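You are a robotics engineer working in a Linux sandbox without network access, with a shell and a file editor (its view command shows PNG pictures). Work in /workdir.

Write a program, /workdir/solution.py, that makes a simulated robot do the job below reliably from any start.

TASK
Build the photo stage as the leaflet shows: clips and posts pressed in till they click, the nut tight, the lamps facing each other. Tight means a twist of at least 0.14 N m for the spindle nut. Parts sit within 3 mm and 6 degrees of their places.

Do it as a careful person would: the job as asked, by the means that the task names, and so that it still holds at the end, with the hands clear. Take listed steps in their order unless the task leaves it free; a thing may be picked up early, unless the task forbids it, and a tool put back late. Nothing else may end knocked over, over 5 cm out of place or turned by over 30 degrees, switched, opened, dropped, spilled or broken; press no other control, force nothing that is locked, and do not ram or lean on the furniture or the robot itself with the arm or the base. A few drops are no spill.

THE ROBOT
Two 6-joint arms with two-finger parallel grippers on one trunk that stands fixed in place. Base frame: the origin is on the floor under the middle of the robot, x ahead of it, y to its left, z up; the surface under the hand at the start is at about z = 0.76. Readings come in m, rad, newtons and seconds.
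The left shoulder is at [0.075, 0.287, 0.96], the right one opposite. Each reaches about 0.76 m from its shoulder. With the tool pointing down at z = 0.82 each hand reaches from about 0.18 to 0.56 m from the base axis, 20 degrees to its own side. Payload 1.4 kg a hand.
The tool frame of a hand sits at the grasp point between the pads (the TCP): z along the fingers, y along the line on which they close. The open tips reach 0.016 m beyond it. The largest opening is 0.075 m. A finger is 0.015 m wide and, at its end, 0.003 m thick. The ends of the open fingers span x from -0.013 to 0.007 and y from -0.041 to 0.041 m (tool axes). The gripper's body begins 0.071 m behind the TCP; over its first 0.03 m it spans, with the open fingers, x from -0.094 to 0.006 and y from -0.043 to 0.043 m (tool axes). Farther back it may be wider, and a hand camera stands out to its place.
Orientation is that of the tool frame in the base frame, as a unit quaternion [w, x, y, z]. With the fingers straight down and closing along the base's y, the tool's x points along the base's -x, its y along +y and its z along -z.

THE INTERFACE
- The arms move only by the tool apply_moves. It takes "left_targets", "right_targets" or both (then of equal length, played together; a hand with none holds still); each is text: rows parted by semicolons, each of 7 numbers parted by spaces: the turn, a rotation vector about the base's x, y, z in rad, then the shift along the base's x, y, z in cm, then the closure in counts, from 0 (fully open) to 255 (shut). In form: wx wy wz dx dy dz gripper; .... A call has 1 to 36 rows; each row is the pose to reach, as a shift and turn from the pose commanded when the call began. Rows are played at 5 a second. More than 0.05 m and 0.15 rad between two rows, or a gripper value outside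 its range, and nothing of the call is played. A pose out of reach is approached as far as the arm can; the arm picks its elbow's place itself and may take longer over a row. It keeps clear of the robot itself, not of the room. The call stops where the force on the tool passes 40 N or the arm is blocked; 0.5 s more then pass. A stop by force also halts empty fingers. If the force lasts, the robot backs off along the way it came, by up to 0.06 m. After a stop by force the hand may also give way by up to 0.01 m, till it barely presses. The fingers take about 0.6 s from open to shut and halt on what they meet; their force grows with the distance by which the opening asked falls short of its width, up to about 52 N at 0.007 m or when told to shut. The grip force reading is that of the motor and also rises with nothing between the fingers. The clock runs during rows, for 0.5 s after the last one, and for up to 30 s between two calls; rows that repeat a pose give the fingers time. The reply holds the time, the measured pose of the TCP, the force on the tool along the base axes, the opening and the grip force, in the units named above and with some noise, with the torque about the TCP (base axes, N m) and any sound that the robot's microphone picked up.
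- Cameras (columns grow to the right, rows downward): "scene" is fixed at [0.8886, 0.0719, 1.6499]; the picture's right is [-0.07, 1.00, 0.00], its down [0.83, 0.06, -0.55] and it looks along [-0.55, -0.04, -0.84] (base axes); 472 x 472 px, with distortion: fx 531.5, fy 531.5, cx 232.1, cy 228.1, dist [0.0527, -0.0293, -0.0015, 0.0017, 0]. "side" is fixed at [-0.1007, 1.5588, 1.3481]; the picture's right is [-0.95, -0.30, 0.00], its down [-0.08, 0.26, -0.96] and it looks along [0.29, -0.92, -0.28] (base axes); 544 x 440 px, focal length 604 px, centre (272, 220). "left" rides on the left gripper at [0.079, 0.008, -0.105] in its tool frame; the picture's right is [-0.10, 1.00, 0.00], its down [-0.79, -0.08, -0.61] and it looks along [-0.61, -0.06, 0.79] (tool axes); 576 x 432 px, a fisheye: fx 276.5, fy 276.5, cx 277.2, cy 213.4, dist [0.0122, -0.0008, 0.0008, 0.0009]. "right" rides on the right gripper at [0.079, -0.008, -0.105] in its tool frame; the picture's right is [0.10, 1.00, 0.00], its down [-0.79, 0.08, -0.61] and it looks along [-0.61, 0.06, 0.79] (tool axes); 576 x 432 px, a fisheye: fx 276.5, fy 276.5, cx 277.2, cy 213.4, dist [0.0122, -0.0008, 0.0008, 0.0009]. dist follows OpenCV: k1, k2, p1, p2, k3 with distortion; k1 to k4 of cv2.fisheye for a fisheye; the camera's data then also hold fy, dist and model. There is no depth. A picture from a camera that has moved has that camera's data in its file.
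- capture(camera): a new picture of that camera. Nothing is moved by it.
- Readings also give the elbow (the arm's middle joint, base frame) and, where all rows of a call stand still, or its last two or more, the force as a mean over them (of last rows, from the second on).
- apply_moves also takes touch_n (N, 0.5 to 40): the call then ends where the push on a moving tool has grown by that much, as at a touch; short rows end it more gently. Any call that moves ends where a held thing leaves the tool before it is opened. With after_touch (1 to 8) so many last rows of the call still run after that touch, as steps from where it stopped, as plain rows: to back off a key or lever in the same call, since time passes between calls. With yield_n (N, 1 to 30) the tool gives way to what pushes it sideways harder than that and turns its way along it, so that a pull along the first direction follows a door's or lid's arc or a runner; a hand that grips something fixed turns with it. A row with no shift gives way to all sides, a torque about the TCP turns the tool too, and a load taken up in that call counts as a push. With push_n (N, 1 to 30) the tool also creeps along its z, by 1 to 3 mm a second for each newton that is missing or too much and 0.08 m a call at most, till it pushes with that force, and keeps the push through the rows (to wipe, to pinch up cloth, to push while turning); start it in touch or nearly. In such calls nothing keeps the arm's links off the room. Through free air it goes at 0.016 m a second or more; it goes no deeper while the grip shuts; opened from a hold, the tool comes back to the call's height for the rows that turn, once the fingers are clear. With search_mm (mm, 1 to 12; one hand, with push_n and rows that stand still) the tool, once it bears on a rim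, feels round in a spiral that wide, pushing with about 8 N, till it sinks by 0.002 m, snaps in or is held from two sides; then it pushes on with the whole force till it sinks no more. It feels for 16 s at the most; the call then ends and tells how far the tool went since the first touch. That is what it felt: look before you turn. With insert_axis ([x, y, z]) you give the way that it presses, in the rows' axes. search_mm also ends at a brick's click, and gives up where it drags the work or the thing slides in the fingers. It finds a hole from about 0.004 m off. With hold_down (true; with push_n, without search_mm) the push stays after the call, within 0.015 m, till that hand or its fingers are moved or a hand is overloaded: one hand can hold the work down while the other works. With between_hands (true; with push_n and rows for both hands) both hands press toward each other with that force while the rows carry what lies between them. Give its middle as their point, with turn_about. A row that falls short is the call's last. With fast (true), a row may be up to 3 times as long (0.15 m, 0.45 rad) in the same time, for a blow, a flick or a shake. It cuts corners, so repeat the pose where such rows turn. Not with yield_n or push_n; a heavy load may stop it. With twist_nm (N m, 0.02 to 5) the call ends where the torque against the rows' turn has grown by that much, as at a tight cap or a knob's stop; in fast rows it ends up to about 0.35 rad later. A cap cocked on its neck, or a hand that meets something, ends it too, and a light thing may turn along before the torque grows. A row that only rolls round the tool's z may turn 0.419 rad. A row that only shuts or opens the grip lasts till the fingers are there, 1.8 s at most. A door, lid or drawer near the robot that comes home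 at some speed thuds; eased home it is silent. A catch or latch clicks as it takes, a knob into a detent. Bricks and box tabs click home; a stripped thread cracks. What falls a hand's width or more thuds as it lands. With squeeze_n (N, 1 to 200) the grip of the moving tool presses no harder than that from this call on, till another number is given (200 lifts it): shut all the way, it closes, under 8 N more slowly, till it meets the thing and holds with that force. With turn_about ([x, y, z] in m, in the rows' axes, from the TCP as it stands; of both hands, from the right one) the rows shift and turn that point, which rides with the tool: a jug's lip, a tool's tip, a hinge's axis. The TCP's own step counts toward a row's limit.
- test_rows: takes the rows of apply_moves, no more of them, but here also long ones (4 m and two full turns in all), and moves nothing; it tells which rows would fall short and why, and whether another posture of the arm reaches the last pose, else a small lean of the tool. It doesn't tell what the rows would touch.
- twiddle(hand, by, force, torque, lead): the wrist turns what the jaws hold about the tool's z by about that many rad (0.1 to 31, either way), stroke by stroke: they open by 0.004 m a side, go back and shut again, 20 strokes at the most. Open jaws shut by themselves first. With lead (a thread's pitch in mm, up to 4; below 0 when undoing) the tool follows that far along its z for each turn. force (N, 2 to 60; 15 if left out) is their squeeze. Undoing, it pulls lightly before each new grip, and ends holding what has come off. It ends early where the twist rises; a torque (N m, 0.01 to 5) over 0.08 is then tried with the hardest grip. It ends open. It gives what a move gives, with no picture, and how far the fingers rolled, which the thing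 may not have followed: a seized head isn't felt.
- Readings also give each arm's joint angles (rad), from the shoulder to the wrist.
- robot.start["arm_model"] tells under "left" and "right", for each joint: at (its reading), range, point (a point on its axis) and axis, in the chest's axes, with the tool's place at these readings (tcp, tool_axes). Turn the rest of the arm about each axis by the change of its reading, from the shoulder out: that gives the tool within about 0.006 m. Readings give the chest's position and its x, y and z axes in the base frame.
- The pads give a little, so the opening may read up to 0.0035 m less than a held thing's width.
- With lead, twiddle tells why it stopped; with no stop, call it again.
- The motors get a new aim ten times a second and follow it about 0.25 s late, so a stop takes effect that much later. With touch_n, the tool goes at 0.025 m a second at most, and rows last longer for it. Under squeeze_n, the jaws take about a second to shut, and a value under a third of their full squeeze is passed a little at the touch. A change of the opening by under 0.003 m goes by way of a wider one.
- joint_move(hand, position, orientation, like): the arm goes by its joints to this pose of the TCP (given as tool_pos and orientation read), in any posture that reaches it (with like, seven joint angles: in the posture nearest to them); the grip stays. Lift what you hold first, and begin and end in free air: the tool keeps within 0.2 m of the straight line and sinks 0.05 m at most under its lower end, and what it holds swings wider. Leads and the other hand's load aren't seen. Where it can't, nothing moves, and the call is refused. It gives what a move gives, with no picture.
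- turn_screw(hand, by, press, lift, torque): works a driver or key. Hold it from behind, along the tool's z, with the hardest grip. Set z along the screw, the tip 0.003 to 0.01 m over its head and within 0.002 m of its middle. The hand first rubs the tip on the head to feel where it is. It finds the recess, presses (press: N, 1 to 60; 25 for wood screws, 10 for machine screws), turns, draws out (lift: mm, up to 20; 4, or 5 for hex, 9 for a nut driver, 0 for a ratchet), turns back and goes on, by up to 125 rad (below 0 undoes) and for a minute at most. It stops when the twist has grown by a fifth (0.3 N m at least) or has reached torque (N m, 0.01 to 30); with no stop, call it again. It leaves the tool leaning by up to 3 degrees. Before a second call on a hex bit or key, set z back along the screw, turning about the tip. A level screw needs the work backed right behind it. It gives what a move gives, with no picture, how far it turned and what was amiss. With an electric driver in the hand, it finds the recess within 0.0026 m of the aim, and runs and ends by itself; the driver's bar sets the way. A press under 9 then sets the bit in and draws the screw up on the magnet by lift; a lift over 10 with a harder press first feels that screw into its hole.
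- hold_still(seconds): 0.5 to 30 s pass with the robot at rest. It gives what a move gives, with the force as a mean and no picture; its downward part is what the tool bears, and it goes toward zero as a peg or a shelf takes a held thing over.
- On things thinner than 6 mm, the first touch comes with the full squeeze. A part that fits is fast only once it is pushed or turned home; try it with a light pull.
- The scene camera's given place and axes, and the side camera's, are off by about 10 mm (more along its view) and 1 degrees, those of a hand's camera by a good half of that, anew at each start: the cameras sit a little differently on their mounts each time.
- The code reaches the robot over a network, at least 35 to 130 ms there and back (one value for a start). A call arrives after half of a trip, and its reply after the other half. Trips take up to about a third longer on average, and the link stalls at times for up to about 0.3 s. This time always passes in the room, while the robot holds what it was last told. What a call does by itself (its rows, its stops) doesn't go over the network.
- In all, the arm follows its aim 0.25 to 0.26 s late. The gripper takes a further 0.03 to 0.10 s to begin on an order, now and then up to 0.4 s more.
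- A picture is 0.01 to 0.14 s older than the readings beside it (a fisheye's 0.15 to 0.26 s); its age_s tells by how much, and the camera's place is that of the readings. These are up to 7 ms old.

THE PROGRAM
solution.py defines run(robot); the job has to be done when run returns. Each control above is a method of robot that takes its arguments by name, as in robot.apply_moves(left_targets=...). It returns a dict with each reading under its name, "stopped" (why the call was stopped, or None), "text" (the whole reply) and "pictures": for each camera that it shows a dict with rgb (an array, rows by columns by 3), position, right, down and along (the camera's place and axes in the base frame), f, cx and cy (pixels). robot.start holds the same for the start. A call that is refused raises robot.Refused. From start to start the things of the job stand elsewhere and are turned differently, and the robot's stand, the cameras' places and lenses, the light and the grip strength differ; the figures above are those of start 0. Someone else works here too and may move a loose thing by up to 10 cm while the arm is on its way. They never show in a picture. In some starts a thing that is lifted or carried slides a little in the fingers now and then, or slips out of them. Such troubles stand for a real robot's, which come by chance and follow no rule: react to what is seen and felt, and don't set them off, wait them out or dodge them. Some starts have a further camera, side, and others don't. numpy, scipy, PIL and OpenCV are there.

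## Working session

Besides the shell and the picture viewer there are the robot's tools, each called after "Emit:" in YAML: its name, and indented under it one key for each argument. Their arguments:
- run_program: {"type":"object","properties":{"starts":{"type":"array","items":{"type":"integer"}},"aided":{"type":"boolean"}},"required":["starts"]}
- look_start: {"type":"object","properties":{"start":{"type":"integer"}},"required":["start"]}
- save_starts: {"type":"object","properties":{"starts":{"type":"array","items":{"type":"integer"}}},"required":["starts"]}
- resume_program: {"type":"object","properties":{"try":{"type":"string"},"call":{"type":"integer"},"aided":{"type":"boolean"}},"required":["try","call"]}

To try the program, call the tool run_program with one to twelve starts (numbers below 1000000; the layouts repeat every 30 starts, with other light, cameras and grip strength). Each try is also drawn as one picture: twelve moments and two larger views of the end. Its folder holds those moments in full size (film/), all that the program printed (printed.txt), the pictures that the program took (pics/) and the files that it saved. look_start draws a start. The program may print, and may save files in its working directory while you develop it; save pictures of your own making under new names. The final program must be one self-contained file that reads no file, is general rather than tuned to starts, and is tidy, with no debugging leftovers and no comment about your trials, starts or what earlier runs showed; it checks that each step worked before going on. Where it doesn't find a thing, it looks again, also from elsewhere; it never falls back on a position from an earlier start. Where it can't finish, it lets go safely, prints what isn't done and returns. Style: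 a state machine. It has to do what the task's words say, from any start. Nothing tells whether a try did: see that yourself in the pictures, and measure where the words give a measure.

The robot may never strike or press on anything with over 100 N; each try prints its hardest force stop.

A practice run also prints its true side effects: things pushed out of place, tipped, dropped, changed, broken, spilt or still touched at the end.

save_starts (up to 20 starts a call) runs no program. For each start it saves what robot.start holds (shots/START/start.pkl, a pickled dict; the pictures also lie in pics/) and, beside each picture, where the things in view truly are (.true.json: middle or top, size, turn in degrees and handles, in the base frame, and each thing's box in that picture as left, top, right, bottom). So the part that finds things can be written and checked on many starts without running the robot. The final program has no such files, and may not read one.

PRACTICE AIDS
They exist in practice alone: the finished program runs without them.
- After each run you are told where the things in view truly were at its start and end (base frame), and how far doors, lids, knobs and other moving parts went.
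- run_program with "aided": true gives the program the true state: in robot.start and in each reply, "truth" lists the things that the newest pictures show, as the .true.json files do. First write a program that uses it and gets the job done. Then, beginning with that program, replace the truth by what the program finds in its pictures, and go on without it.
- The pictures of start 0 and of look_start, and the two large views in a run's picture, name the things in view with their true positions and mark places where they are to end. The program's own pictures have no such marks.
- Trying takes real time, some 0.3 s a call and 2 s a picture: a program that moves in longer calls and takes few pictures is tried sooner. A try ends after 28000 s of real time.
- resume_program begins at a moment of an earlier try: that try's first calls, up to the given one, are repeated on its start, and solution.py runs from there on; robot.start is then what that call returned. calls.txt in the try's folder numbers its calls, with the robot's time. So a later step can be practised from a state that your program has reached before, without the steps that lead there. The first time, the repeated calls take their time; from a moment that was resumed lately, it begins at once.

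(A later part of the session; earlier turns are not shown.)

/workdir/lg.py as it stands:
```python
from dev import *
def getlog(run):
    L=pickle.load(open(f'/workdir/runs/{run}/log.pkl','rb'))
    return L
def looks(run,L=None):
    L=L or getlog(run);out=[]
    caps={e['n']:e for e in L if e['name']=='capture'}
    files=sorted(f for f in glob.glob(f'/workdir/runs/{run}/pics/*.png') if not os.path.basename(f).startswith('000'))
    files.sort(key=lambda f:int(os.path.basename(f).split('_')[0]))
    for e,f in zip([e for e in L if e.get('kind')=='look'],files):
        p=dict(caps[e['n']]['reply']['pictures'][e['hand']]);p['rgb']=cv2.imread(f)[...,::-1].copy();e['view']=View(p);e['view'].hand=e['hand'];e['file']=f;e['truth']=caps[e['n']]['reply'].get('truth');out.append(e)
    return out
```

View /workdir/start0/pics/000_scene.png

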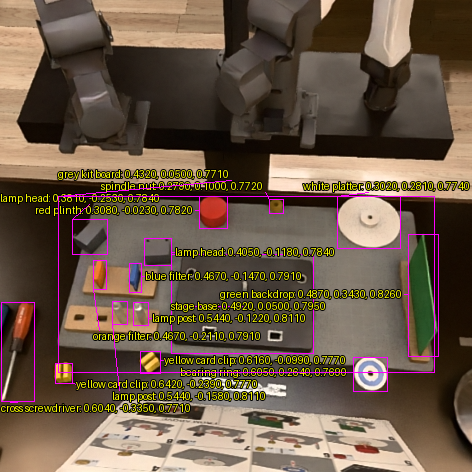

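```bash
cd /workdir; ls v | head -80; ls runs; python sl.py 009_start7 0 9999 | grep -v "send" | head -150
```

```text
a.png
a.txt
b.txt
ov.png
ov1.png
p1a.txt
p1b.txt
scene0.png
scene12.png
002_start1
004_start0
005_start0
006_start2
006_start3
006_start7
006_start9
007_start2
007_start28
007_start7
007_start9
008_start2
008_start7
009_start14
009_start19
009_start2
009_start21
009_start28
009_start7
010_start7
3    travel left True -> None 
5   capture left
6    travel right True -> None 
8   capture right
9    travel right False -> None 
10    travel left -> None 
12   capture left
12     match l base q0.93 392 [ 0.1 -0.1  0. ] [-0.   0.1 -6.2] d361
13    travel left -> None 
16   capture left
16     match l base q0.78 336 [0.  0.7 0.1] [-3.4  0.7  1. ] d343
17    travel left -> None 
19   capture left
19     match l base q0.85 364 [ 0.3  1.  -0.2] [-1.4  1.5 -5.3] d327
20    travel left -> None 
23   capture left
23     match l base q0.96 385 [-0.4 -0.1 -0.2] [-0.2 -0.3 -0.8] d320
24    travel left -> None 
26   capture left
26     match l base q0.93 389 [-0.1 -0.1 -0.1] [ 0.5 -0.  -1.7] d303
27    travel left -> None 
30   capture left
30     match l base q0.85 363 [-0.1  0.1  0. ] [-0.2 -0.3  0.2] d330
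31    travel left -> None 
33   capture left
33     match l base q0.86 363 [-0.   0.2 -0.1] [ 0.1  0.4 -1.5] d319
34    travel left False -> None 
35    travel right -> None 
37   capture right
37     match r base q0.44 181 [ 2.4 -2.1 -4.4] [-18.4   2.2  23.2] d323
37     match r base q0.83 355 [ 4.2  1.1 -1.6] [-4.7 22.7 -7.9] d361
38    travel right -> None 
40   capture right
40     match r base q0.79 339 [-0.5 -0.   0.3] [-2.2 -4.3  3.7] d334
41    travel right -> None 
44   capture right
44     match r base q0.80 339 [0.1 0.4 0.3] [-0.1 -1.1 -0.6] d313
45    travel right -> None 
47   capture right
47     match r base q0.92 385 [0.  0.3 0.1] [-1.1 -0.2 -1.3] d316
48    travel right -> None 
50   capture right
50     match r base q0.92 390 [0.1 0.3 0.1] [ 0.2 -0.8 -1.2] d321
51    travel right -> None 
53   capture right
53     match r base q0.96 406 [ 0.1 -0.1  0.1] [-0.3 -0.  -0.1] d291
54    travel right -> None 
56   capture right
56     match r base q0.95 400 [ 0.1  0.2 -0. ] [ 0.2  1.1 -0.1] d307
57    travel right False -> None 
57     match l base q0.93 391 [ 0.3 -0.3  0.2] [-0.1  0.   0.8] d361
57     match l base q0.78 337 [0.1 0.4 0. ] [-0.7  1.4 -0.8] d343
57     match l base q0.86 365 [ 0.   0.4 -0.2] [-0.3  0.4 -2.7] d327
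57     match l base q0.96 386 [-0.4 -0.  -0.2] [ 0.  -0.3 -0.6] d320
57     match l base q0.93 389 [-0.1 -0.1 -0. ] [ 0.5 -0.2 -1.6] d303
57     match l base q0.85 363 [-0.1  0.1  0.1] [-0.1 -0.2  0.2] d330
57     match l base q0.86 364 [-0.   0.1 -0.1] [ 0.2  0.4 -1. ] d319
57     match r base q0.83 354 [ 0.  -0.4 -0.1] [-0.1 -0.2 -0.8] d362
57     match r base q0.79 341 [-0.2  0.3  0. ] [0.2 0.4 1.3] d333
57     match r base q0.79 339 [0.  0.4 0.2] [ 0.1 -1.  -1.1] d313
57     match r base q0.92 385 [0.2 0.  0.1] [0.4 0.3 0.5] d316
57     match r base q0.92 389 [0.1 0.2 0.1] [ 0.5 -0.2 -0.4] d321
57     match r base q0.96 405 [ 0.2 -0.1  0. ] [-0.1  0.   0.1] d291
57     match r base q0.95 400 [0.1 0.2 0. ] [0.2 1.  0.2] d307
58    travel left 0.075 True -> None 
60   capture left
60     match l ring q0.98 241 [-0.   0.7 -0.1] [-1.2 -0.7 -5.7] d191
62    glide left 0.008 -> True 
63    glide left 0.006 -> True 
64    close_on ring left -> True 
65    glide left 0.009 -> True 
66    travel left True -> None off rot[-1.1 -2.3 -0.2] mm[ 3.6 -4.3 61.7]
69   capture left
69     match l ring q0.85 269 [-1.6  0.2 -0.1] [-0.6 -2.  -1.8] d155
69     match l base q0.90 380 [-0.2 -0.1 -0.2] [-0.5 -0.7 -0.4] d197
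70    travel left -> None off rot[-1.1 -1.   0. ] mm[ 1.2 -1.8 47.5]
70    watch right ring -> False off rot[-1.1 -1.   0. ] mm[ 1.2 -1.8 47.5]
71    line_up left 0.001 False -> 0.0004 off rot[-1.1 -1.   0.1] mm[ 1.8 -1.7 47. ]
73   capture left
73     match l ring q0.84 261 [1.  0.1 0. ] [0.1 0.2 0.2] d154
73     match l base q0.89 373 [-0.1  0.1 -0.1] [ 0.3  0.  -0.2] d189
76    line_up left 0.0004 False -> 0.0003 off rot[-0.2 -1.1 -1.3] mm[ 2.  -2.1 47.5]
77    dip left 0.0159 -> True off rot[ 0.8  0.2 -1.3] mm[-0.4 -0.1 33.9]
78    push left 2 0.003 1.5 12 -> True off rot[ 1.   0.5 -1.5] mm[ 0.  -0.3 21.4]
79    push left 2 0.012 0.0 6 -> True off rot[ 1.2  0.8 -1.6] mm[-0.6 -0.9  0.3]
80    push left 0.0023 0.0 -> True off rot[ 1.2  0.7 -1.6] mm[-0.4 -1.3 -0.4]
80    slide_home ring base ring -> True off rot[ 1.2  0.7 -1.6] mm[-0.4 -1.3 -0.4]
84    glide left 0.009 -> True off rot[ -0.  -0. 165.] mm[-0.  0.  0.]
84    let_go ring base -> None off rot[ -0.  -0. 165.] mm[-0.  0.  0.]
86   capture left
86     match l ring q0.99 210 [-0.   0.2  0. ] [-1.3  0.1 -1.7] d191
89   capture right
89     match r ring q0.00 0 [0. 0. 0.] [0. 0. 0.] d571
90    travel left 0.075 True -> None 
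92   capture left
92     match l platter q0.98 295 [-0.6  0.5 -0.3] [-0.5 -1.  -1.7] d196
94    glide left 0.008 -> True 
95    glide left 0.006 -> True 
96    glide left 0.006 -> True 
97    close_on platter left -> True 
98    glide left 0.009 -> True 
100    travel left True -> None off rot[-2.3 -1.7 -0.1] mm[ 3.  -6.5 56.2]
103   capture left
103     match l platter q0.93 312 [-0.1 -0.   0. ] [ 0.  -0.3  0.3] d155
103     match l base q0.89 241 [ 0.2 -0.  -0.1] [ 0.6  0.4 -0. ] d210
103     match l ring q0.00 0 [0. 0. 0.] [0. 0. 0.] d211
104    travel left -> None off rot[-0.9 -0.8  0. ] mm[-0.1 -1.6 35.7]
104    watch right platter -> False off rot[-0.9 -0.8  0. ] mm[-0.1 -1.6 35.7]
107    line_up left 0.001 False -> 0.0007 off rot[-0.8 -0.6 -2.1] mm[ 1.1 -1.5 35.3]
109   capture left
109     match l platter q0.94 313 [-0.1  0.1  0. ] [ 0. -0. -0.] d155
109     match l base q0.89 354 [-0.1  0.1  0. ] [-0.1  0.4 -0.2] d193
109     match l ring q0.00 0 [0. 0. 0.] [0. 0. 0.] d195
124    line_up left 0.0004 False -> 0.0003 off rot[-1.1 -0.5 -1.8] mm[ 1.9 -1.5 34.7]
125    dip left 0.0131 -> True off rot[-0.3  0.4 -1.8] mm[-0.3  0.3 24.5]
126    push left 2 0.003 1.5 12 -> True off rot[-0.3  0.7 -1.8] mm[ 0.1  0.5 14.6]
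127    push left 2 0.012 0.0 6 -> True off rot[-0.3  0.6 -1.9] mm[-0.1 -0.1 -0.4]
128    push left 0.002 0.0 -> True off rot[-0.3  0.6 -1.8] mm[ 0.3  0.2 -0.3]
128    slide_home platter base platter -> True off rot[-0.3  0.6 -1.8] mm[ 0.3  0.2 -0.3]
132    glide left 0.009 -> True off rot[ -0.  -0. 105.] mm[0. 0. 0.]
132    let_go platter base -> None off rot[ -0.  -0. 105.] mm[0. 0. 0.]
134   capture left
134     match l platter q0.99 290 [0.3 0.3 0. ] [-0.8  1.  -0.6] d193
137   capture right
137     match r platter q0.00 0 [0. 0. 0.] [0. 0. 0.] d566
138    travel left 0.075 True -> None 
140   capture left
140     match l nut q0.99 67 [0.2 0.1 0. ] [ 0.4  0.2 -0.9] d188
142    glide left 0.008 -> True 
143    glide left 0.008 -> True 
144    glide left 0.008 -> True 
145    glide left 0.008 -> True 
146    glide left 0.006 -> True 
147    close_on nut left -> True 
148    glide left 0.009 -> True 
149    travel left True -> None off rot[-3.3 -2.9 -0.3] mm[ 8.9 -8.4 42.8]
152   capture left
152     match l nut q0.70 61 [ 0.9 -1.   0.1] [-0.7 -2.1 -2.2] d153
152     match l base q0.90 376 [ 0.2  0.2 -0.1] [ 0.9 -0.2  0.1] d207
152     match l platter q0.99 257 [-0.1 -0.2  0. ] [-0.1  0.2 -0.7] d200
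153    travel left -> None off rot[-0.5 -1.1  0. ] mm[ 2.2  0.2 20.1]
153    watch right nut -> False off rot[-0.5 -1.1  0. ] mm[ 2.2  0.2 20.1]
158    line_up left 0.001 False -> 0.0007 off rot[-1.  -1.   0.1] mm[ 2.6 -1.5 20.9]
160   capture left
160     match l nut q0.68 60 [ 0.2 -0.4  0. ] [-0.  -0.1 -0.5] d153
160     match l base q0.86 363 [ 0.2  0.2 -0.1] [-0.7  0.3 -0.1] d192
160     match l platter q0.99 299 [0.1 0.1 0. ] [-0.2  0.  -0.5] d186
165    line_up left 0.0004 False -> 0.0002 off rot[-1.1 -1.1  1.1] mm[ 2.4 -1.9 20.4]
166    dip left 0.0158 -> True off rot[0.1 0.3 1. ] mm[-1.3  0.2  5.5]
167    push left 4 0.002 1 8 -> True off rot[ 0.  -0.1  1.1] mm[ 0.4 -0.4  5.7]
```

```bash
cd /workdir; python sl.py 009_start14 57 9999 | grep -v "send" | cut -c1-150 | head -190; cat runs/009_start14/printed.txt | head -40
```

```text
57    travel right 0.075 True -> None 
59   capture right
59     match r clip q0.98 78 [0.1 0.3 0.4] [-2.8 -1.1 -2.3] d200
61    glide right 0.008 -> True 
62    close_on clip right -> True 
63    glide right 0.009 -> True 
64    travel right True -> None off rot[ 1.1 -1.8  0.8] mm[ 3.1  8.  39.7]
67   capture right
67     match r clip q0.77 89 [-1.  -1.9 -0.1] [ 3.9 -0.3 -2.2] d171
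67     match r base q0.93 390 [0.3 0.2 0. ] [ 0.  -1.1 -1.1] d160
68    travel right -> None off rot[ 0.5 -1.1  0.1] mm[ 0.6  1.6 22.2]
69    travel left 0.075 -> None off rot[ 0.5 -1.1  0.1] mm[ 0.6  1.6 22.2]
69    watch left clip -> True off rot[ 0.5 -1.1  0.1] mm[ 0.6  1.6 22.2]
74    line_up right 0.001 True -> 0.0011 off rot[ 0.3 -1.5  0.1] mm[ 2.3  0.6 19.8]
76   capture right
76     match r clip q0.65 77 [ 0.1 -2.   0.6] [-0.5 -0.1  1.9] d169
76     match r base q0.89 370 [-0.  -0.1  0.2] [-0.2 -0.2 -0.2] d152
79   capture left
79     match l clip q0.87 65 [-0.1  1.7  0.4] [-0.1  0.1 -1.9] d232
79     match l base q0.83 348 [-0.1 -0.   0. ] [ 0.7 -0.2 -0.6] d178
98    line_up right 0.0004 True -> 0.0002 off rot[ 0.5 -2.9  0.1] mm[ 3.   2.1 23.6]
99    dip right 0.0176 -> True off rot[-0.3 -1.8  0.3] mm[-0.3  0.4 10.8]
100    push right 2 0.003 1.5 12 -> True off rot[-0.3 -1.9  0.1] mm[-0.1  1.4  2. ]
101   TEXT apply_moves ['heard: snap']
101    push right 2 0.004 0.0 6 -> True off rot[-0.4 -1.9  0.3] mm[-0.2  1.1  0.7]
101    slide_home clip base clip -> True off rot[-0.4 -1.9  0.3] mm[-0.2  1.1  0.7]
102    push right 8 0.001 1.0 7 -> True off rot[-0.3 -2.   0.5] mm[1.  0.5 0.4]
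103    push right 12 0.001 1.0 7 -> True off rot[-0.5 -2.2  0.9] mm[1.2 1.  0.5]
104    push right 16 0.001 1.0 7 -> True off rot[-0.5 -2.2  1. ] mm[0.9 1.4 0.1]
105    push right 20 0.001 1.0 7 -> True off rot[-0.5 -2.3  1.2] mm[ 1.5  1.6 -0.1]
106    push right 24 0.001 1.0 7 -> True off rot[-1.  -1.6  1.3] mm[-1.6 -0.1 -6.3]
107   TEXT apply_moves ['stopped in row 3 (right hand): the arm was blocked; the commanded pose is now the measured one']
107    push right 28 0.001 1.0 7 -> False off rot[-0.8 -2.1  1.4] mm[0.  0.1 0.1]
107    press_home clip -> False off rot[-0.8 -2.1  1.4] mm[0.  0.1 0.1]
112    glide right 0.009 -> True off rot[0. 0. 0.] mm[0. 0. 0.]
112    let_go clip base -> None off rot[0. 0. 0.] mm[0. 0. 0.]
115   capture left
115     match l clip q0.76 96 [-0.  -0.3  0.1] [1.2 0.2 0.8] d235
117   capture right
117     match r clip q0.62 69 [ 0.5  0.2 -0.9] [ 0.8 -0.2  1.8] d206
118    travel right 0.075 True -> None 
120   capture right
120     match r clip q0.92 143 [ 0.6 -0.  -0.1] [ 0.4 -0.7 -1.2] d200
122    glide right 0.008 -> True 
123    glide right 0.008 -> True 
124    close_on clip right -> True 
125    glide right 0.009 -> True 
126    travel right True -> None 
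128   capture right
128     match r clip q0.68 135 [-1.1  0.2  0.2] [ 0.2  0.  -1.6] d168
129    glide right 0.008 -> True 
130    glide right 0.006 -> True 
133    glide right 0.009 -> True 
133    let_go clip -> None 
134    travel right False -> None 
135    travel left 0.075 True -> None 
137   capture left
137     match l clip q0.82 113 [-0.4 -0.   0.1] [-0.  -1.  -0.2] d197
139    glide left 0.008 -> True 
140    glide left 0.008 -> True 
141    glide left 0.008 -> True 
142    glide left 0.008 -> True 
143    close_on clip left -> True 
144    glide left 0.009 -> True 
145    travel left True -> None off rot[-0.7 -2.7 -0.2] mm[11.4 -1.5 47.2]
149   capture left
149     match l clip q0.84 118 [-0.  -1.6 -0.3] [0.9 0.  0.8] d157
149     match l base q0.78 275 [-0.1  0.2  0.3] [ 1.6  2.4 -1.3] d185
150    travel left -> None off rot[ 0.4 -1.5  0.6] mm[ 5.8  3.3 28.1]
151    travel right 0.075 -> None off rot[ 0.4 -1.5  0.6] mm[ 5.8  3.3 28.1]
151    watch right clip -> True off rot[ 0.4 -1.5  0.6] mm[ 5.8  3.3 28.1]
171    line_up left 0.001 True -> 0.0051 off rot[-2.  -5.4  1.1] mm[16.3 -0.7 76.5]
174   capture left
174     match l clip q0.89 119 [-0.1  1.  -0.6] [ 1.2 -0.3 -1.8] d159
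174     match l base q0.81 246 [-0.  -0.   0.1] [0.9 0.7 0.4] d201
177   capture right
177     match r clip q0.74 50 [0.1 0.1 0. ] [-2.  -0.1  0.4] d282
177     match r base q0.82 340 [0.1 0.  0.1] [ 1.2  1.6 -0. ] d202
197    line_up left 0.0004 True -> 0.0033 off rot[-3.9 -7.2  0.4] mm[11.5 -4.  95.2]
198    dip left 0.0892 -> True off rot[0.2 3.3 0.6] mm[-15.6   6.4   9.5]
199    push left 2 0.003 1.5 12 -> True off rot[0.2 3.3 0.9] mm[-13.8   6.4   9.9]
200    push left 4 0.003 3 12 -> True off rot[0.2 3.4 1.1] mm[-14.    7.    9.6]
202    dip left -0.012 -> True off rot[-0.2  2.   1. ] mm[-8.3  5.2 26.5]
222    line_up left 0.0004 True -> 0.0021 off rot[-2.3 -4.5  0.2] mm[13.4 -2.8 70. ]
223    dip left 0.064 -> True off rot[0.3 2.6 0.4] mm[-4.1  3.7  9.8]
224    push left 2 0.003 1.5 12 -> True off rot[0.5 2.7 0.8] mm[-2.5  4.2  9.9]
225    push left 4 0.003 3 12 -> True off rot[0.5 2.8 0.8] mm[-1.2  3.8 10.1]
227    dip left -0.012 -> True off rot[0.5 2.4 0.8] mm[ 0.3  4.2 22. ]
229   capture left
229     match l clip q0.96 130 [-0.3 -0.6 -0. ] [-0.2 -0.1  0.4] d158
229     match l base q0.78 273 [ 0.1 -0.1 -0.1] [0.9 1.5 1. ] d160
232   capture right
232     match r clip q0.74 49 [0.2 0.4 0.3] [-0.3  0.2  0.2] d285
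232     match r base q0.81 328 [-0.   0.2  0. ] [-0.2  0.2 -0.4] d203
253    line_up left 0.0004 True -> 0.0029 off rot[-2.3 -4.6  0.4] mm[12.2 -2.6 86.8]
254    dip left 0.0808 -> True off rot[1.2 4.4 0.6] mm[-6.9  5.3 10.8]
255    push left 2 0.003 1.5 12 -> True off rot[1.2 4.5 0.7] mm[-6.2  5.1 10.9]
256    push left 4 0.003 3 12 -> True off rot[1.2 4.6 1. ] mm[-4.1  4.2 11.3]
258    dip left -0.012 -> True off rot[1.  3.6 1. ] mm[ 1.2  3.8 27.3]
278    line_up left 0.0004 True -> 0.0058 off rot[-2.6 -4.4  0.3] mm[ 7.6 -2.4 71.6]
279    dip left 0.0656 -> True off rot[0.2 3.  0.5] mm[-11.1   4.9  10.3]
280    push left 2 0.003 1.5 12 -> True off rot[0.2 3.1 0.9] mm[-10.9   5.3  10.3]
281    push left 4 0.003 3 12 -> True off rot[0.3 3.  0.7] mm[-9.1  5.1 10.7]
283    dip left -0.012 -> True off rot[0.1 2.6 1. ] mm[-6.4  4.5 23.7]
285   capture left
285     match l clip q0.96 130 [-0.  -0.   0.1] [ 0.3  0.  -0.4] d158
285     match l base q0.88 282 [ 0.1 -0.1 -0.1] [0.5 0.8 0.7] d163
288   capture right
288     match r clip q0.84 42 [0.6 0.5 0.3] [-0.  -0.1  0.7] d281
288     match r base q0.82 338 [0.  0.1 0.1] [-0.2  0.   0.3] d202
309    line_up left 0.0004 True -> 0.0027 off rot[-2.8 -5.   0.2] mm[14.1 -4.3 66.1]
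310    dip left 0.0601 -> True off rot[-0.2  1.7  0.3] mm[-3.4  2.5 10.1]
311    push left 2 0.003 1.5 12 -> True off rot[-0.2  1.8  0.7] mm[-1.9  2.7 10.4]
312    push left 4 0.003 3 12 -> True off rot[-0.1  1.6  0.9] mm[0.4 2.6 9.9]
314    dip left -0.012 -> True off rot[-0.4  0.9  0.9] mm[ 5.5  1.4 24.6]
335    line_up left 0.0004 True -> 0.003 off rot[-3.3 -6.1  0.7] mm[16.4 -5.6 96. ]
336    dip left 0.09 -> True off rot[0.5 4.1 0.9] mm[-5.9  3.4 10.4]
337    push left 2 0.003 1.5 12 -> True off rot[0.7 4.3 1.3] mm[-5.1  3.9 10.5]
338    push left 4 0.003 3 12 -> True off rot[0.7 4.4 1.4] mm[-4.5  4.6 10.2]
340    dip left -0.012 -> True off rot[0.7 3.9 1.3] mm[-2.5  3.5 27.4]
342   capture left
342     match l clip q0.96 132 [-0.1 -0.4 -0.1] [ 0.1 -0.  -0.2] d158
342     match l base q0.78 261 [-0.3 -0.2 -0.1] [ 2.7 -0.   1.5] d167
345   capture right
345     match r clip q0.90 55 [ 0.1 -0.1  0.3] [ 0.  -0.1  1. ] d280
345     match r base q0.84 347 [-0.  0. -0.] [0.2 0.1 0. ] d201
367    line_up left 0.0004 True -> 0.0183 off rot[-2.4 -4.6  0.6] mm[-1.1  2.7 88.7]
368    dip left 0.0827 -> True off rot[1.5 5.4 0.8] mm[-24.   11.4  10.9]
369    push left 2 0.003 1.5 12 -> True off rot[1.5 5.5 1.2] mm[-22.8  11.9  10.8]
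370    push left 4 0.003 3 12 -> True off rot[1.5 5.5 1.2] mm[-21.8  11.9  10.6]
372    dip left -0.012 -> True off rot[1.6 5.2 1.2] mm[-19.1  10.5  22.2]
393    line_up left 0.0004 True -> 0.0023 off rot[-3.7 -7.7  0.2] mm[17.4 -6.1 98.4]
394    dip left 0.0924 -> True off rot[0.5 3.  0.5] mm[-6.9  4.1 10.8]
395    push left 2 0.003 1.5 12 -> True off rot[0.6 3.2 0.8] mm[-5.7  4.  10.8]
396    push left 4 0.003 3 12 -> True off rot[0.8 3.8 0.9] mm[-4.6  4.3 10.5]
398    dip left -0.012 -> True off rot[0.3 2.3 0.9] mm[ 2.7  1.6 30.6]
right clip take right 20 seat True 0.0233
107 STOP stopped in row 3 (right hand): the arm was blocked; the commanded pose is now the measured one []
 in 100 True False 0.0005
 off [  4.8   0.4 -10.4   1.3  -0.1   1.1]
left clip take right 20 board True 0.0192
left clip take left 8 seat True 0.0233
left clip trouble the left clip does not enter its seat
calls 398 wall 1748
```

```bash
cd /workdir; ls runs/009_start7 runs/009_start7/film | head -40; python - <<'E'
from lg import *
L=getlog('009_start14')
for e in L:
    if 'reply' in e and e['name']=='apply_moves':
        print(e['reply'].keys()); print(e['reply']['text'][:1500]); break
import collections
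c=collections.Counter()
for r in os.listdir('runs'):
    try: L=getlog(r)
    except: continue
    for e in L:
        if 'reply' in e:
            for k in e['reply']: c[k]+=1
            if e['reply'].get('heard'): print(r,e['n'],e['reply']['heard'])
print(c)
E
```

```text
runs/009_start7:
calls.txt
film
film.png
log.pkl
pics
printed.txt
solution.py

runs/009_start7/film:
00_0s.png
01_20s.png
02_42s.png
03_63s.png
04_87s.png
05_114s.png
06_140s.png
07_167s.png
08_202s.png
09_240s.png
10_288s.png
11_330s.png
dict_keys(['stopped', 'text', 'time', 'left_tool_pos', 'left_orientation', 'left_wrist_force', 'left_ft_torque', 'left_width', 'left_finger_force', 'left_joint angles', 'left_elbow', 'right_tool_pos', 'right_orientation', 'right_wrist_force', 'right_ft_torque', 'right_width', 'right_finger_force', 'right_joint angles', 'right_elbow', "left joints allow a turn about the tool's z of", 'chest position', 'chest axes', 'truth', 'pictures'])
time: 5.1
left_tool_pos: [0.4217, 0.2495, 1.1068]
left_orientation: [0.489, 0.002, 0.873, -0.003]
left_wrist_force: [1.5, -0.7, 2.2]
left_ft_torque: [-0.01, 0.04, 0.0]
left_width: 0.0749
left_finger_force: 0.1
left_joint angles: [0.201, -0.307, 0.0, 1.883, 0.553, 1.733, 0.106]
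left_elbow: [0.0047, 0.313, 1.2114]
right_tool_pos: [0.2917, -0.1614, 0.9867]
right_orientation: [0.001, -0.003, 1.0, 0.01]
right_wrist_force: [0.1, 0.7, -0.1]
right_ft_torque: [-0.02, 0.01, -0.01]
right_width: 0.0752
right_finger_force: 0.1
right_joint angles: [0.457, 0.129, 0.0, 1.662, 1.342, 1.553, 0.45]
right_elbow: [0.1065, -0.2751, 1.2224]
left joints allow a turn about the tool's z of: [2.094, -1.92]
chest position: [-0.0, -0.0, 0.9601]
chest axes: [[1.0, 0.0, 0.0], [0.0, 1.0, 0.0], [0.0, 0.0, 1.0]]
009_start19 92 snap
009_start28 123 snap
009_start21 159 snap
009_start14 101 snap
Counter({'stopped': 4053, 'text': 4053, 'pictures': 4053, 'time': 3664, 'left_tool_pos': 3664, 'left_orientation': 3664, 'left_wrist_force': 3664, 'left_ft_torque': 3664, 'left_width': 3664, 'left_finger_force': 3664, 'left_joint angles': 3664, 'left_elbow': 3664, 'right_tool_pos': 3664, 'right_orientation': 3664, 'right_wrist_force': 3664, 'right_ft_torque': 3664, 'right_width': 3664, 'right_finger_force': 3664, 'right_joint angles': 3664, 'right_elbow': 3664, 'chest position': 3664, 'chest axes': 3664, 'truth': 3415, "left joints allow a turn about the tool's z of": 2471, "right joints allow a turn about the tool's z of": 1785, 'stops so far': 921, 'left_mean force': 784, 'right_mean force': 784, 'taken': 389, 'heard': 4, 'fingers rolled': 3, 'strokes': 3, 'stopped in row 7 (left hand)': 2, 'stopped in row 12 (left hand)': 1, 'stopped in row 21 (left hand)': 1, 'stopped in row 4 (right hand)': 1, 'stopped in row 5 (right hand)': 1, 'right hand out of reach, approached as far as the arm can': 1, 'stopped in row 3 (right hand)': 1})
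```

```bash
cd /workdir; for r in 009_start19 009_start21; do echo == $r; cat runs/$r/printed.txt | head -20; python sl.py $r 57 260 | grep -v "send\|capture\|travel\|glide" | cut -c1-130 | head -95; done
```

```text
== 009_start19
right clip take left 44 seat True 0.0194
97 STOP stopped in row 7 (left hand): the arm was blocked; the commanded pose is now the measured one []
98 STOP stopped in row 7 (left hand): the arm was blocked; the commanded pose is now the measured one []
 in 91 True False -0.0003
 off [ 6.9  6.1  7.7  0.9 -1.5  0.2]
left clip take right 38 seat True 0.0226
left clip trouble the left clip does not enter its seat
calls 356 wall 1530
57     match r base q0.95 377 [ 0.  -0.6  0.1] [-0.3 -0.6 -0.4] d310
58     match l base q0.95 398 [-0.2 -0.3  0. ] [ 0.4 -0.4 -0.8] d333
58     match l base q0.68 303 [0.4 0.2 0.1] [0.3 1.6 0.7] d336
58     match l base q0.69 304 [0.4 0.2 0.1] [0.3 1.6 0.7] d336
58     match l base q0.77 324 [ 0.1  0.3 -0. ] [-0.3 -0.3 -0.2] d311
58     match l base q0.81 348 [-0.1  0.2 -0.2] [-0.1  0.  -0.4] d318
58     match l base q0.82 347 [ 0.4 -0.4  0.1] [-1.3 -0.5  1.2] d316
58     match l base q0.85 363 [-0.3  0.5 -0.3] [-1.  -0.9 -0.3] d313
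58     match l base q0.92 388 [ 0.1 -0.1  0. ] [ 1.1  0.2 -1.1] d291
58     match r base q0.88 373 [-0.2 -0.2 -0. ] [-0.1  1.1 -1. ] d394
58     match r base q0.85 362 [0.  0.2 0. ] [-0.4 -1.7  1.7] d327
58     match r base q0.85 360 [0.1 0.4 0. ] [ 0.2 -0.9 -0.4] d308
58     match r base q0.82 353 [ 0.1 -0.  -0.1] [ 1.2 -0.3  1.2] d343
58     match r base q0.97 407 [0.2 0.1 0.1] [ 0.1  0.  -0.4] d287
58     match r base q0.89 375 [-0.  -0.1 -0.1] [ 1.5  0.  -0.2] d324
58     match r base q0.95 376 [ 0.  -0.5  0.1] [-0.3 -0.4 -0.2] d310
61     match l clip q0.68 129 [ 0.3  0.3 -0.2] [-1.7 -1.4 -3.4] d167
64    close_on clip left -> True 
69     match l clip q0.80 159 [-0.5  1.1 -0. ] [-0.5 -0.5  0.8] d140
69     match l base q0.87 363 [-0.2 -0.1 -0.4] [ 0.2 -1.6 -0.3] d129
71    watch right clip -> True off rot[-0.5 -1.   0. ] mm[ 3.1 -1.1 25.3]
76    line_up left 0.001 True -> 0.0004 off rot[-1.1 -0.8  0.1] mm[ 3.3 -1.9 24.2]
78     match l clip q0.79 151 [ 0.9 -0.5 -0.2] [ 0.2  0.9 -0.3] d139
78     match l base q0.88 365 [0.  0.1 0.2] [-0.1 -0.1  0.2] d124
80     match r clip q0.85 67 [-0.2 -0.2  0.2] [0.6 0.9 0.3] d243
80     match r base q0.85 357 [-0.1  0.3 -0. ] [-0.5 -0.1 -0.8] d228
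89    line_up left 0.0004 True -> 0.0001 off rot[-1.4 -1.2  0.1] mm[ 4.3 -2.2 26.4]
90    dip left 0.0204 -> True off rot[-0.6  0.4  0.1] mm[-0.6  0.3 10.4]
91    push left 2 0.003 1.5 12 -> True off rot[-0.5  0.1 -0. ] mm[0.4 1.4 1.5]
92   TEXT apply_moves ['heard: snap']
92    push left 2 0.0035 0.0 6 -> True off rot[-0.5  0.   0.1] mm[0.4 1.  0.7]
92    slide_home clip base clip -> True off rot[-0.5  0.   0.1] mm[0.4 1.  0.7]
93    push left 8 0.001 1.0 7 -> True off rot[-0.8 -0.1  0.2] mm[1.6 0.5 1.5]
94    push left 12 0.001 1.0 7 -> True off rot[-1.  -0.2  0.1] mm[ 2.  -0.4  1.8]
95    push left 16 0.001 1.0 7 -> True off rot[-1.2 -0.2  0. ] mm[ 1.9 -0.8  2.1]
96    push left 20 0.001 1.0 7 -> True off rot[-1.2  0.2 -0.1] mm[-1.2 -1.   0.9]
97   TEXT apply_moves ['stopped in row 7 (left hand): the arm was blocked; the commanded pose is now the measured one']
97    push left 24 0.001 1.0 7 -> False off rot[-1.   0.1  0.2] mm[-0.2  0.7 -1.1]
98   TEXT apply_moves ['stopped in row 7 (left hand): the arm was blocked; the commanded pose is now the measured one']
98    push left 28 0.001 1.0 7 -> False off rot[-1.2  0.2  0.2] mm[-0.1  0.6 -1.3]
98    press_home clip -> False off rot[-1.2  0.2  0.2] mm[-0.1  0.6 -1.3]
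103    let_go clip base -> None off rot[0. 0. 0.] mm[0. 0. 0.]
105     match l clip q0.74 149 [0.5 0.3 0.5] [0.5 1.2 0.6] d160
108     match r clip q0.82 81 [-0.1  0.2  0. ] [ 0.8 -2.1 -0.2] d249
111     match r clip q0.90 128 [0.3 0.1 0.5] [ 1.1 -0.1 -1.2] d178
117    close_on clip right -> True 
123     match r clip q0.63 103 [ 5.2 12.5  0.6] [-7.7  2.5  2.8] d142
123     match r base q0.79 226 [ 0.3 -0.1 -0.1] [1.6 0.7 1. ] d153
124    watch left clip -> False off rot[ 0.6 -0.3 -0.9] mm[ 3.4 -1.7 27.5]
144    line_up right 0.001 True -> 0.0068 off rot[ 1.8 -0.6 -0.3] mm[ 2.6  1.7 57. ]
146     match r clip q0.72 121 [1.8 5.9 0.3] [-5.3  0.6 -0.9] d138
146     match r base q0.71 251 [-0.5  0.  -0.3] [ 0.6 -1.3 -1.3] d127
165    line_up right 0.0004 True -> 0.0081 off rot[ 0.5  0.5 -0.3] mm[ 1.2  0.6 50.9]
166    dip right 0.0449 -> True off rot[-2.7  3.1 -0.3] mm[-5.7 -7.6 11.2]
167    push right 2 0.003 1.5 12 -> True off rot[-1.9  2.9 -1.6] mm[-4.3 -8.6 10.1]
168    push right 4 0.003 3 12 -> True off rot[-1.   2.4 -2.6] mm[-4.6 -7.1 10. ]
170    dip right -0.012 -> True off rot[-1.4  2.6 -2.7] mm[-5.4 -8.8 18.7]
191    line_up right 0.0004 True -> 0.0086 off rot[-0.1  0.7  0. ] mm[-2.5 -2.5 29.7]
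192    dip right 0.0237 -> True off rot[-1.7  2.   0.1] mm[-6.1 -6.3 10.8]
193    push right 2 0.003 1.5 12 -> True off rot[-1.1  1.8 -0.9] mm[-4.5 -7.3  9.8]
194    push right 4 0.003 3 12 -> True off rot[-0.3  1.2 -1.9] mm[-4.4 -6.   9.3]
196    dip right -0.012 -> True off rot[-0.5  1.2 -2. ] mm[-4.5 -7.4 20. ]
198     match r clip q0.52 80 [ -0.5 -10.4   1.6] [ 7.5 -0.3 -1.3] d146
198     match r base q0.76 320 [ 0.1  0.  -0.4] [ 0.8 -0.4  1.1] d99
217    line_up right 0.0004 True -> 0.001 off rot[ 4.9 -4.4 -0.6] mm[  9.1   8.3 100.6]
218    dip right 0.0946 -> True off rot[-2.2  1.7 -0.5] mm[-5.5 -7.7  9.2]
219    push right 2 0.003 1.5 12 -> True off rot[-1.7  1.4 -1.6] mm[-4.  -8.4  8.9]
220    push right 4 0.003 3 12 -> True off rot[-1.3  1.1 -2.8] mm[-2.6 -8.1  8.5]
222    dip right -0.012 -> True off rot[-1.2  0.9 -2.7] mm[-1.9 -7.4 26.1]
243    line_up right 0.0004 True -> 0.0004 off rot[ 4.1 -4.1 -0.2] mm[ 7.3  9.2 89.1]
244    dip right 0.0831 -> True off rot[-2.2  1.1 -0.1] mm[-5.6 -5.3  8.8]
245    push right 2 0.003 1.5 12 -> True off rot[-1.8  0.8 -1.2] mm[-3.8 -6.   8.8]
246    push right 4 0.003 3 12 -> True off rot[-1.4  0.4 -2.3] mm[-3.5 -5.3  8.1]
248    dip right -0.012 -> True off rot[-1.1  0.  -2.4] mm[-1.3 -4.  27. ]
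250     match r clip q0.53 83 [-0.  -0.7 -1. ] [ 7.1 -0.5 -1.4] d152
250     match r base q0.80 334 [-0.1  0.  -0. ] [ 0.9 -0.7 -0.4] d118
== 009_start21
right post take right 26 seat True 0.0129
105 STOP stopped in row 5 (right hand): the arm was blocked; the commanded pose is now the measured one []
 in 96 False False 0.0
 off [-17.2  23.2   2.5  -0.1   0.7   1.1]
right lamp take right 26 seat True 0.0452
 in 158 True False -0.0008
 off [ 4.4  1.   7.7 -0.7  0.2 -0.5]
not seen blue
blue filter trouble the fingers did not close on the blue
spindle nut take left 2 seat True 0.0249
nut on 249 0.012132204391014811
253 STOP the grip shut on nothing []
0 -0.0093 2, 0.0, 1.033, 0.504, 1.0, -0.323]
right_elbow: [0.2483, -0.2029, 1.1412]
chest position: [-0.0001, 0.0001, 0.96]
chest axes: [[1.0, 0.0, 0.0], [0.0, 1.0, 0.0], [0.0, 0.0, 1.0]]
stops so far: 1
fingers rolled: 1.047
strokes: 1
stopped: the grip shut on nothing
60     match r base q0.81 347 [-0.2 -0.   0. ] [1.2 2.1 2.3] d316
62     match l base q0.83 356 [-0.2  0.  -0.1] [-0.4 -0.9  0.9] d347
62     match l base q0.74 318 [ 0.3 -0.1  0.3] [-0.6  1.1 -0.1] d343
62     match l base q0.74 318 [ 0.3 -0.   0.3] [-0.6  1.1 -0.1] d343
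62     match l base q0.74 318 [ 0.3 -0.   0.3] [-0.5  1.1 -0.1] d343
62     match l base q0.94 349 [0.3 0.1 0.1] [ 0.9  2.  -0.4] d321
62     match l base q0.90 294 [-0.1 -0.  -0.2] [ 0.7 -1.5 -0.7] d355
62     match l base q0.83 356 [-0.1 -0.  -0.1] [ 0.1  0.4 -0.3] d299
62     match l base q0.96 370 [ 0.   0.3 -0. ] [ 0.2  0.8 -0.8] d281
62     match l base q0.82 350 [0.  0.  0.1] [ 0.4  0.4 -1. ] d353
62     match r base q0.97 369 [ 0.2  0.5 -0.1] [-1.4 -1.2 -1.1] d395
62     match r base q0.81 346 [-0.4 -0.3 -0.2] [ 0.4  0.2 -0.1] d334
62     match r base q0.82 350 [ 0.2 -0.5  0.2] [-0.4  0.9 -0. ] d314
62     match r base q0.89 376 [ 0.1 -0.1 -0.1] [2.4 1.3 1.5] d327
62     match r base q0.80 343 [-0.2 -0.3 -0.1] [0.8 0.3 1.1] d338
62     match r base q0.89 378 [0.2 0.2 0.2] [-0.5  0.9 -0.5] d278
62     match r base q0.81 345 [-0.2  0.   0.1] [1.1 1.5 2. ] d316
65     match r post q0.85 89 [-0.1 -0.3 -0.1] [ 0.8 -2.8 -2.2] d204
71    close_on post right -> True 
76     match r post q0.75 106 [ 3.5 -1.5  0. ] [ 1.2  3.5 -3. ] d174
76     match r base q0.83 358 [-0.1  0.2 -0.1] [-0.9  0.  -1.4] d266
78    watch left post -> True off rot[ 1.5 -1.   0.1] mm[ 1.8  3.5 28. ]
83    line_up right 0.001 False -> 0.0006 off rot[ 0.8 -1.2  0.5] mm[ 3.   2.5 28.2]
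85     match r post q0.84 115 [ 1.  -1.1  0. ] [ 2.2  2.1 -0.2] d176
85     match r base q0.83 355 [ 0.1  0.1 -0.1] [ 0.2 -0.3 -0.6] d265
88     match l post q0.79 46 [ 1.  -1.2 -0. ] [-3.5 -1.3  4. ] d234
88     match l base q0.85 359 [-0.1  0.3 -0.1] [ 1.7 -0.3 -1.3] d217
93    line_up right 0.0004 False -> 0.0 off rot[ 3.6 -4.2  0.8] mm[ 8.   7.4 60.5]
94    dip right 0.0525 -> True off rot[ 0.2 -0.2  0.9] mm[-3.  -0.2 14.1]
95    push right 2 0.003 1.5 12 -> True off rot[ 0.2 -0.3  0.9] mm[-3.   0.8 13.4]
96    push right 4 0.003 3 12 -> True off rot[ 0.5 -0.6  0.1] mm[-0.5  2.9  4.4]
97    push right 2 0.0064 0.0 6 -> True off rot[ 0.5 -0.6  0. ] mm[-0.3  2.9  3.7]
98    push right 0.0057 1.5 -> True off rot[ 0.6 -0.5 -0.1] mm[-0.7  3.   2.6]
99    push right 0.0046 3.0 -> True off rot[ 0.7 -0.6 -1. ] mm[-1.   4.3  1.7]
99    slide_home post base post -> False off rot[ 0.7 -0.6 -1. ] mm[-1.   4.3  1.7]
100    push right 8 0.001 1.0 7 -> True off rot[ 0.8 -0.6 -1. ] mm[-1.2  4.5  1.1]
101    push right 12 0.001 1.0 7 -> True off rot[ 1.  -0.7 -0.9] mm[-1.2  6.   1.1]
102    push right 16 0.001 1.0 7 -> True off rot[ 1.2 -0.7 -0.9] mm[-0.8  7.   1.4]
103    push right 20 0.001 1.0 7 -> True off rot[ 1.3 -0.7 -0.8] mm[-1.   7.3  0.9]
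104    push right 24 0.001 1.0 7 -> True off rot[ 1.1 -0.3 -0.8] mm[-2.6  6.5 -1.9]
105   TEXT apply_moves ['stopped in row 5 (right hand): the arm was blocked; the commanded pose is now the measured one']
105    push right 28 0.001 1.0 7 -> False off rot[ 0.4 -0.3 -1. ] mm[-2.5  2.4 -2. ]
105    press_home post -> False off rot[ 0.4 -0.3 -1. ] mm[-2.5  2.4 -2. ]
110    let_go post base -> None off rot[  0.   0. 120.] mm[-0.  0. -0.]
113     match l post q0.70 60 [-0.7  1.9  0. ] [ 0.6 -0.2  1.2] d244
115     match r post q0.67 95 [ 0.1 -0.4  0.1] [-1.3  0.5 -0.6] d209
118     match r lamp q0.61 106 [-0.2  0.6 -4.7] [ 0.   1.8 -2.7] d184
123    close_on lamp right -> True 
128     match r lamp q0.91 183 [0.7 0.5 0.2] [-0.4  1.2  0.3] d152
128     match r base q0.82 350 [-0.3  0.2 -0.3] [-0.4 -1.5  0.2] d293
128     match r post q0.83 107 [0.1 0.1 0. ] [ 0.3  0.1 -0.2] d235
130    watch left lamp -> True off rot[ 0.7 -0.4  0.1] mm[ 0.6 -1.1 21.9]
139    line_up right 0.001 True -> 0.0012 off rot[ 0.9 -0.5  0.2] mm[ 0.7  0.2 23.8]
141     match r lamp q0.88 182 [-0.5 -0.4 -0.5] [ 0.3 -0.3 -0. ] d152
141     match r base q0.91 369 [0.1 0.  0.1] [-0.3  0.4 -0.1] d284
141     match r post q0.92 113 [ 0.1 -0.   0. ] [0.6 0.6 0. ] d221
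144     match l lamp q0.87 179 [0.1 0.  0.4] [ 0.6 -1.   1.6] d248
144     match l base q0.79 237 [ 0.  -0.   0.2] [-0.2  0.7 -0.6] d263
144     match l post q0.84 79 [ 0.1 -0.1  0. ] [ 0.2 -0.1 -0.5] d278
157    line_up right 0.0004 True -> 0.0004 off rot[ 0.7 -1.3  0.1] mm[ 1.5  1.  25.6]
158    dip right 0.0189 -> True off rot[-0.6  0.4  0.2] mm[-2.  -0.5  6.4]
159   TEXT apply_moves ['heard: snap']
159    push right 2 0.0084 0.0 6 -> True off rot[-0.3  0.3  0.1] mm[-0.4 -0.2 -1.2]
160    push right 0.002 0.0 -> True off rot[-0.3  0.3  0.2] mm[-0.2 -0.1 -1.3]
160    slide_home lamp post lamp -> True off rot[-0.3  0.3  0.2] mm[-0.2 -0.1 -1.3]
164    let_go lamp post -> None off rot[0. 0. 0.] mm[0. 0. 0.]
167     match l lamp q0.84 192 [ 0.1 -0.1  1.1] [ 0.6 -0.9 -1. ] d253
169     match r lamp q0.86 194 [ 0.2  0.1 -0.8] [-0.9  1.4 -0.5] d182
173     match r blue q0.45 52 [ 3.1  3.8 -5.1] [ 9.9 -3.6 -0.4] d189
179    close_on blue right -> False 
184     match l nut q1.00 68 [0.1 0.1 0. ] [-1.5  2.5 -1.3] d190
192    close_on nut left -> True 
197     match l nut q0.93 77 [ 1.2 -2.9 -0. ] [ 2.8  2.4 -2.7] d153
197     match l base q0.95 399 [ 0.1 -0.2  0.2] [ 0.3  1.8 -0.9] d216
199    watch right nut -> True off rot[ 0.8 -0.6  0.5] mm[ 1.6  1.2 19.3]
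219    line_up left 0.001 False -> 0.0043 off rot[-1.  -3.2 -1. ] mm[ 6.3  0.7 53.5]
222     match l nut q0.87 73 [-0.1  0.4 -0. ] [ 0.5  0.5 -1.2] d153
222     match l base q0.94 391 [-0.1  0.1 -0.1] [-0.7  0.  -0.2] d225
225     match r nut q0.74 33 [-1.   0.9  0. ] [-2.  -0.3  2.3] d253
225     match r base q0.97 342 [0.1 0.2 0.2] [ 0.9 -0.  -2.4] d284
244    line_up left 0.0004 False -> 0.004 off rot[-1.7 -3.  -3.9] mm[ 6.2 -1.  58.7]
245    dip left 0.0541 -> True off rot[ 0.2  3.3 -3.9] mm[-5.5  3.  11. ]
246    push left 2 0.003 1.5 12 -> True off rot[ 0.1  3.4 -3.6] mm[-4.6  2.7 11.3]
247    push left 4 0.003 3 12 -> True off rot[ 0.   3.7 -3.4] mm[-4.6  2.6 11.1]
248    push left 4 0.002 1 8 -> True off rot[ 0.1  3.9 -3.4] mm[-4.2  2.6 11.3]
253   TEXT twiddle ['fingers rolled: 1.047', 'strokes: 1', 'stopped: the grip shut on nothing']
260     match l nut q0.11 12 [ 0. -0.  0.] [0.1 0.1 2.2] d164
```

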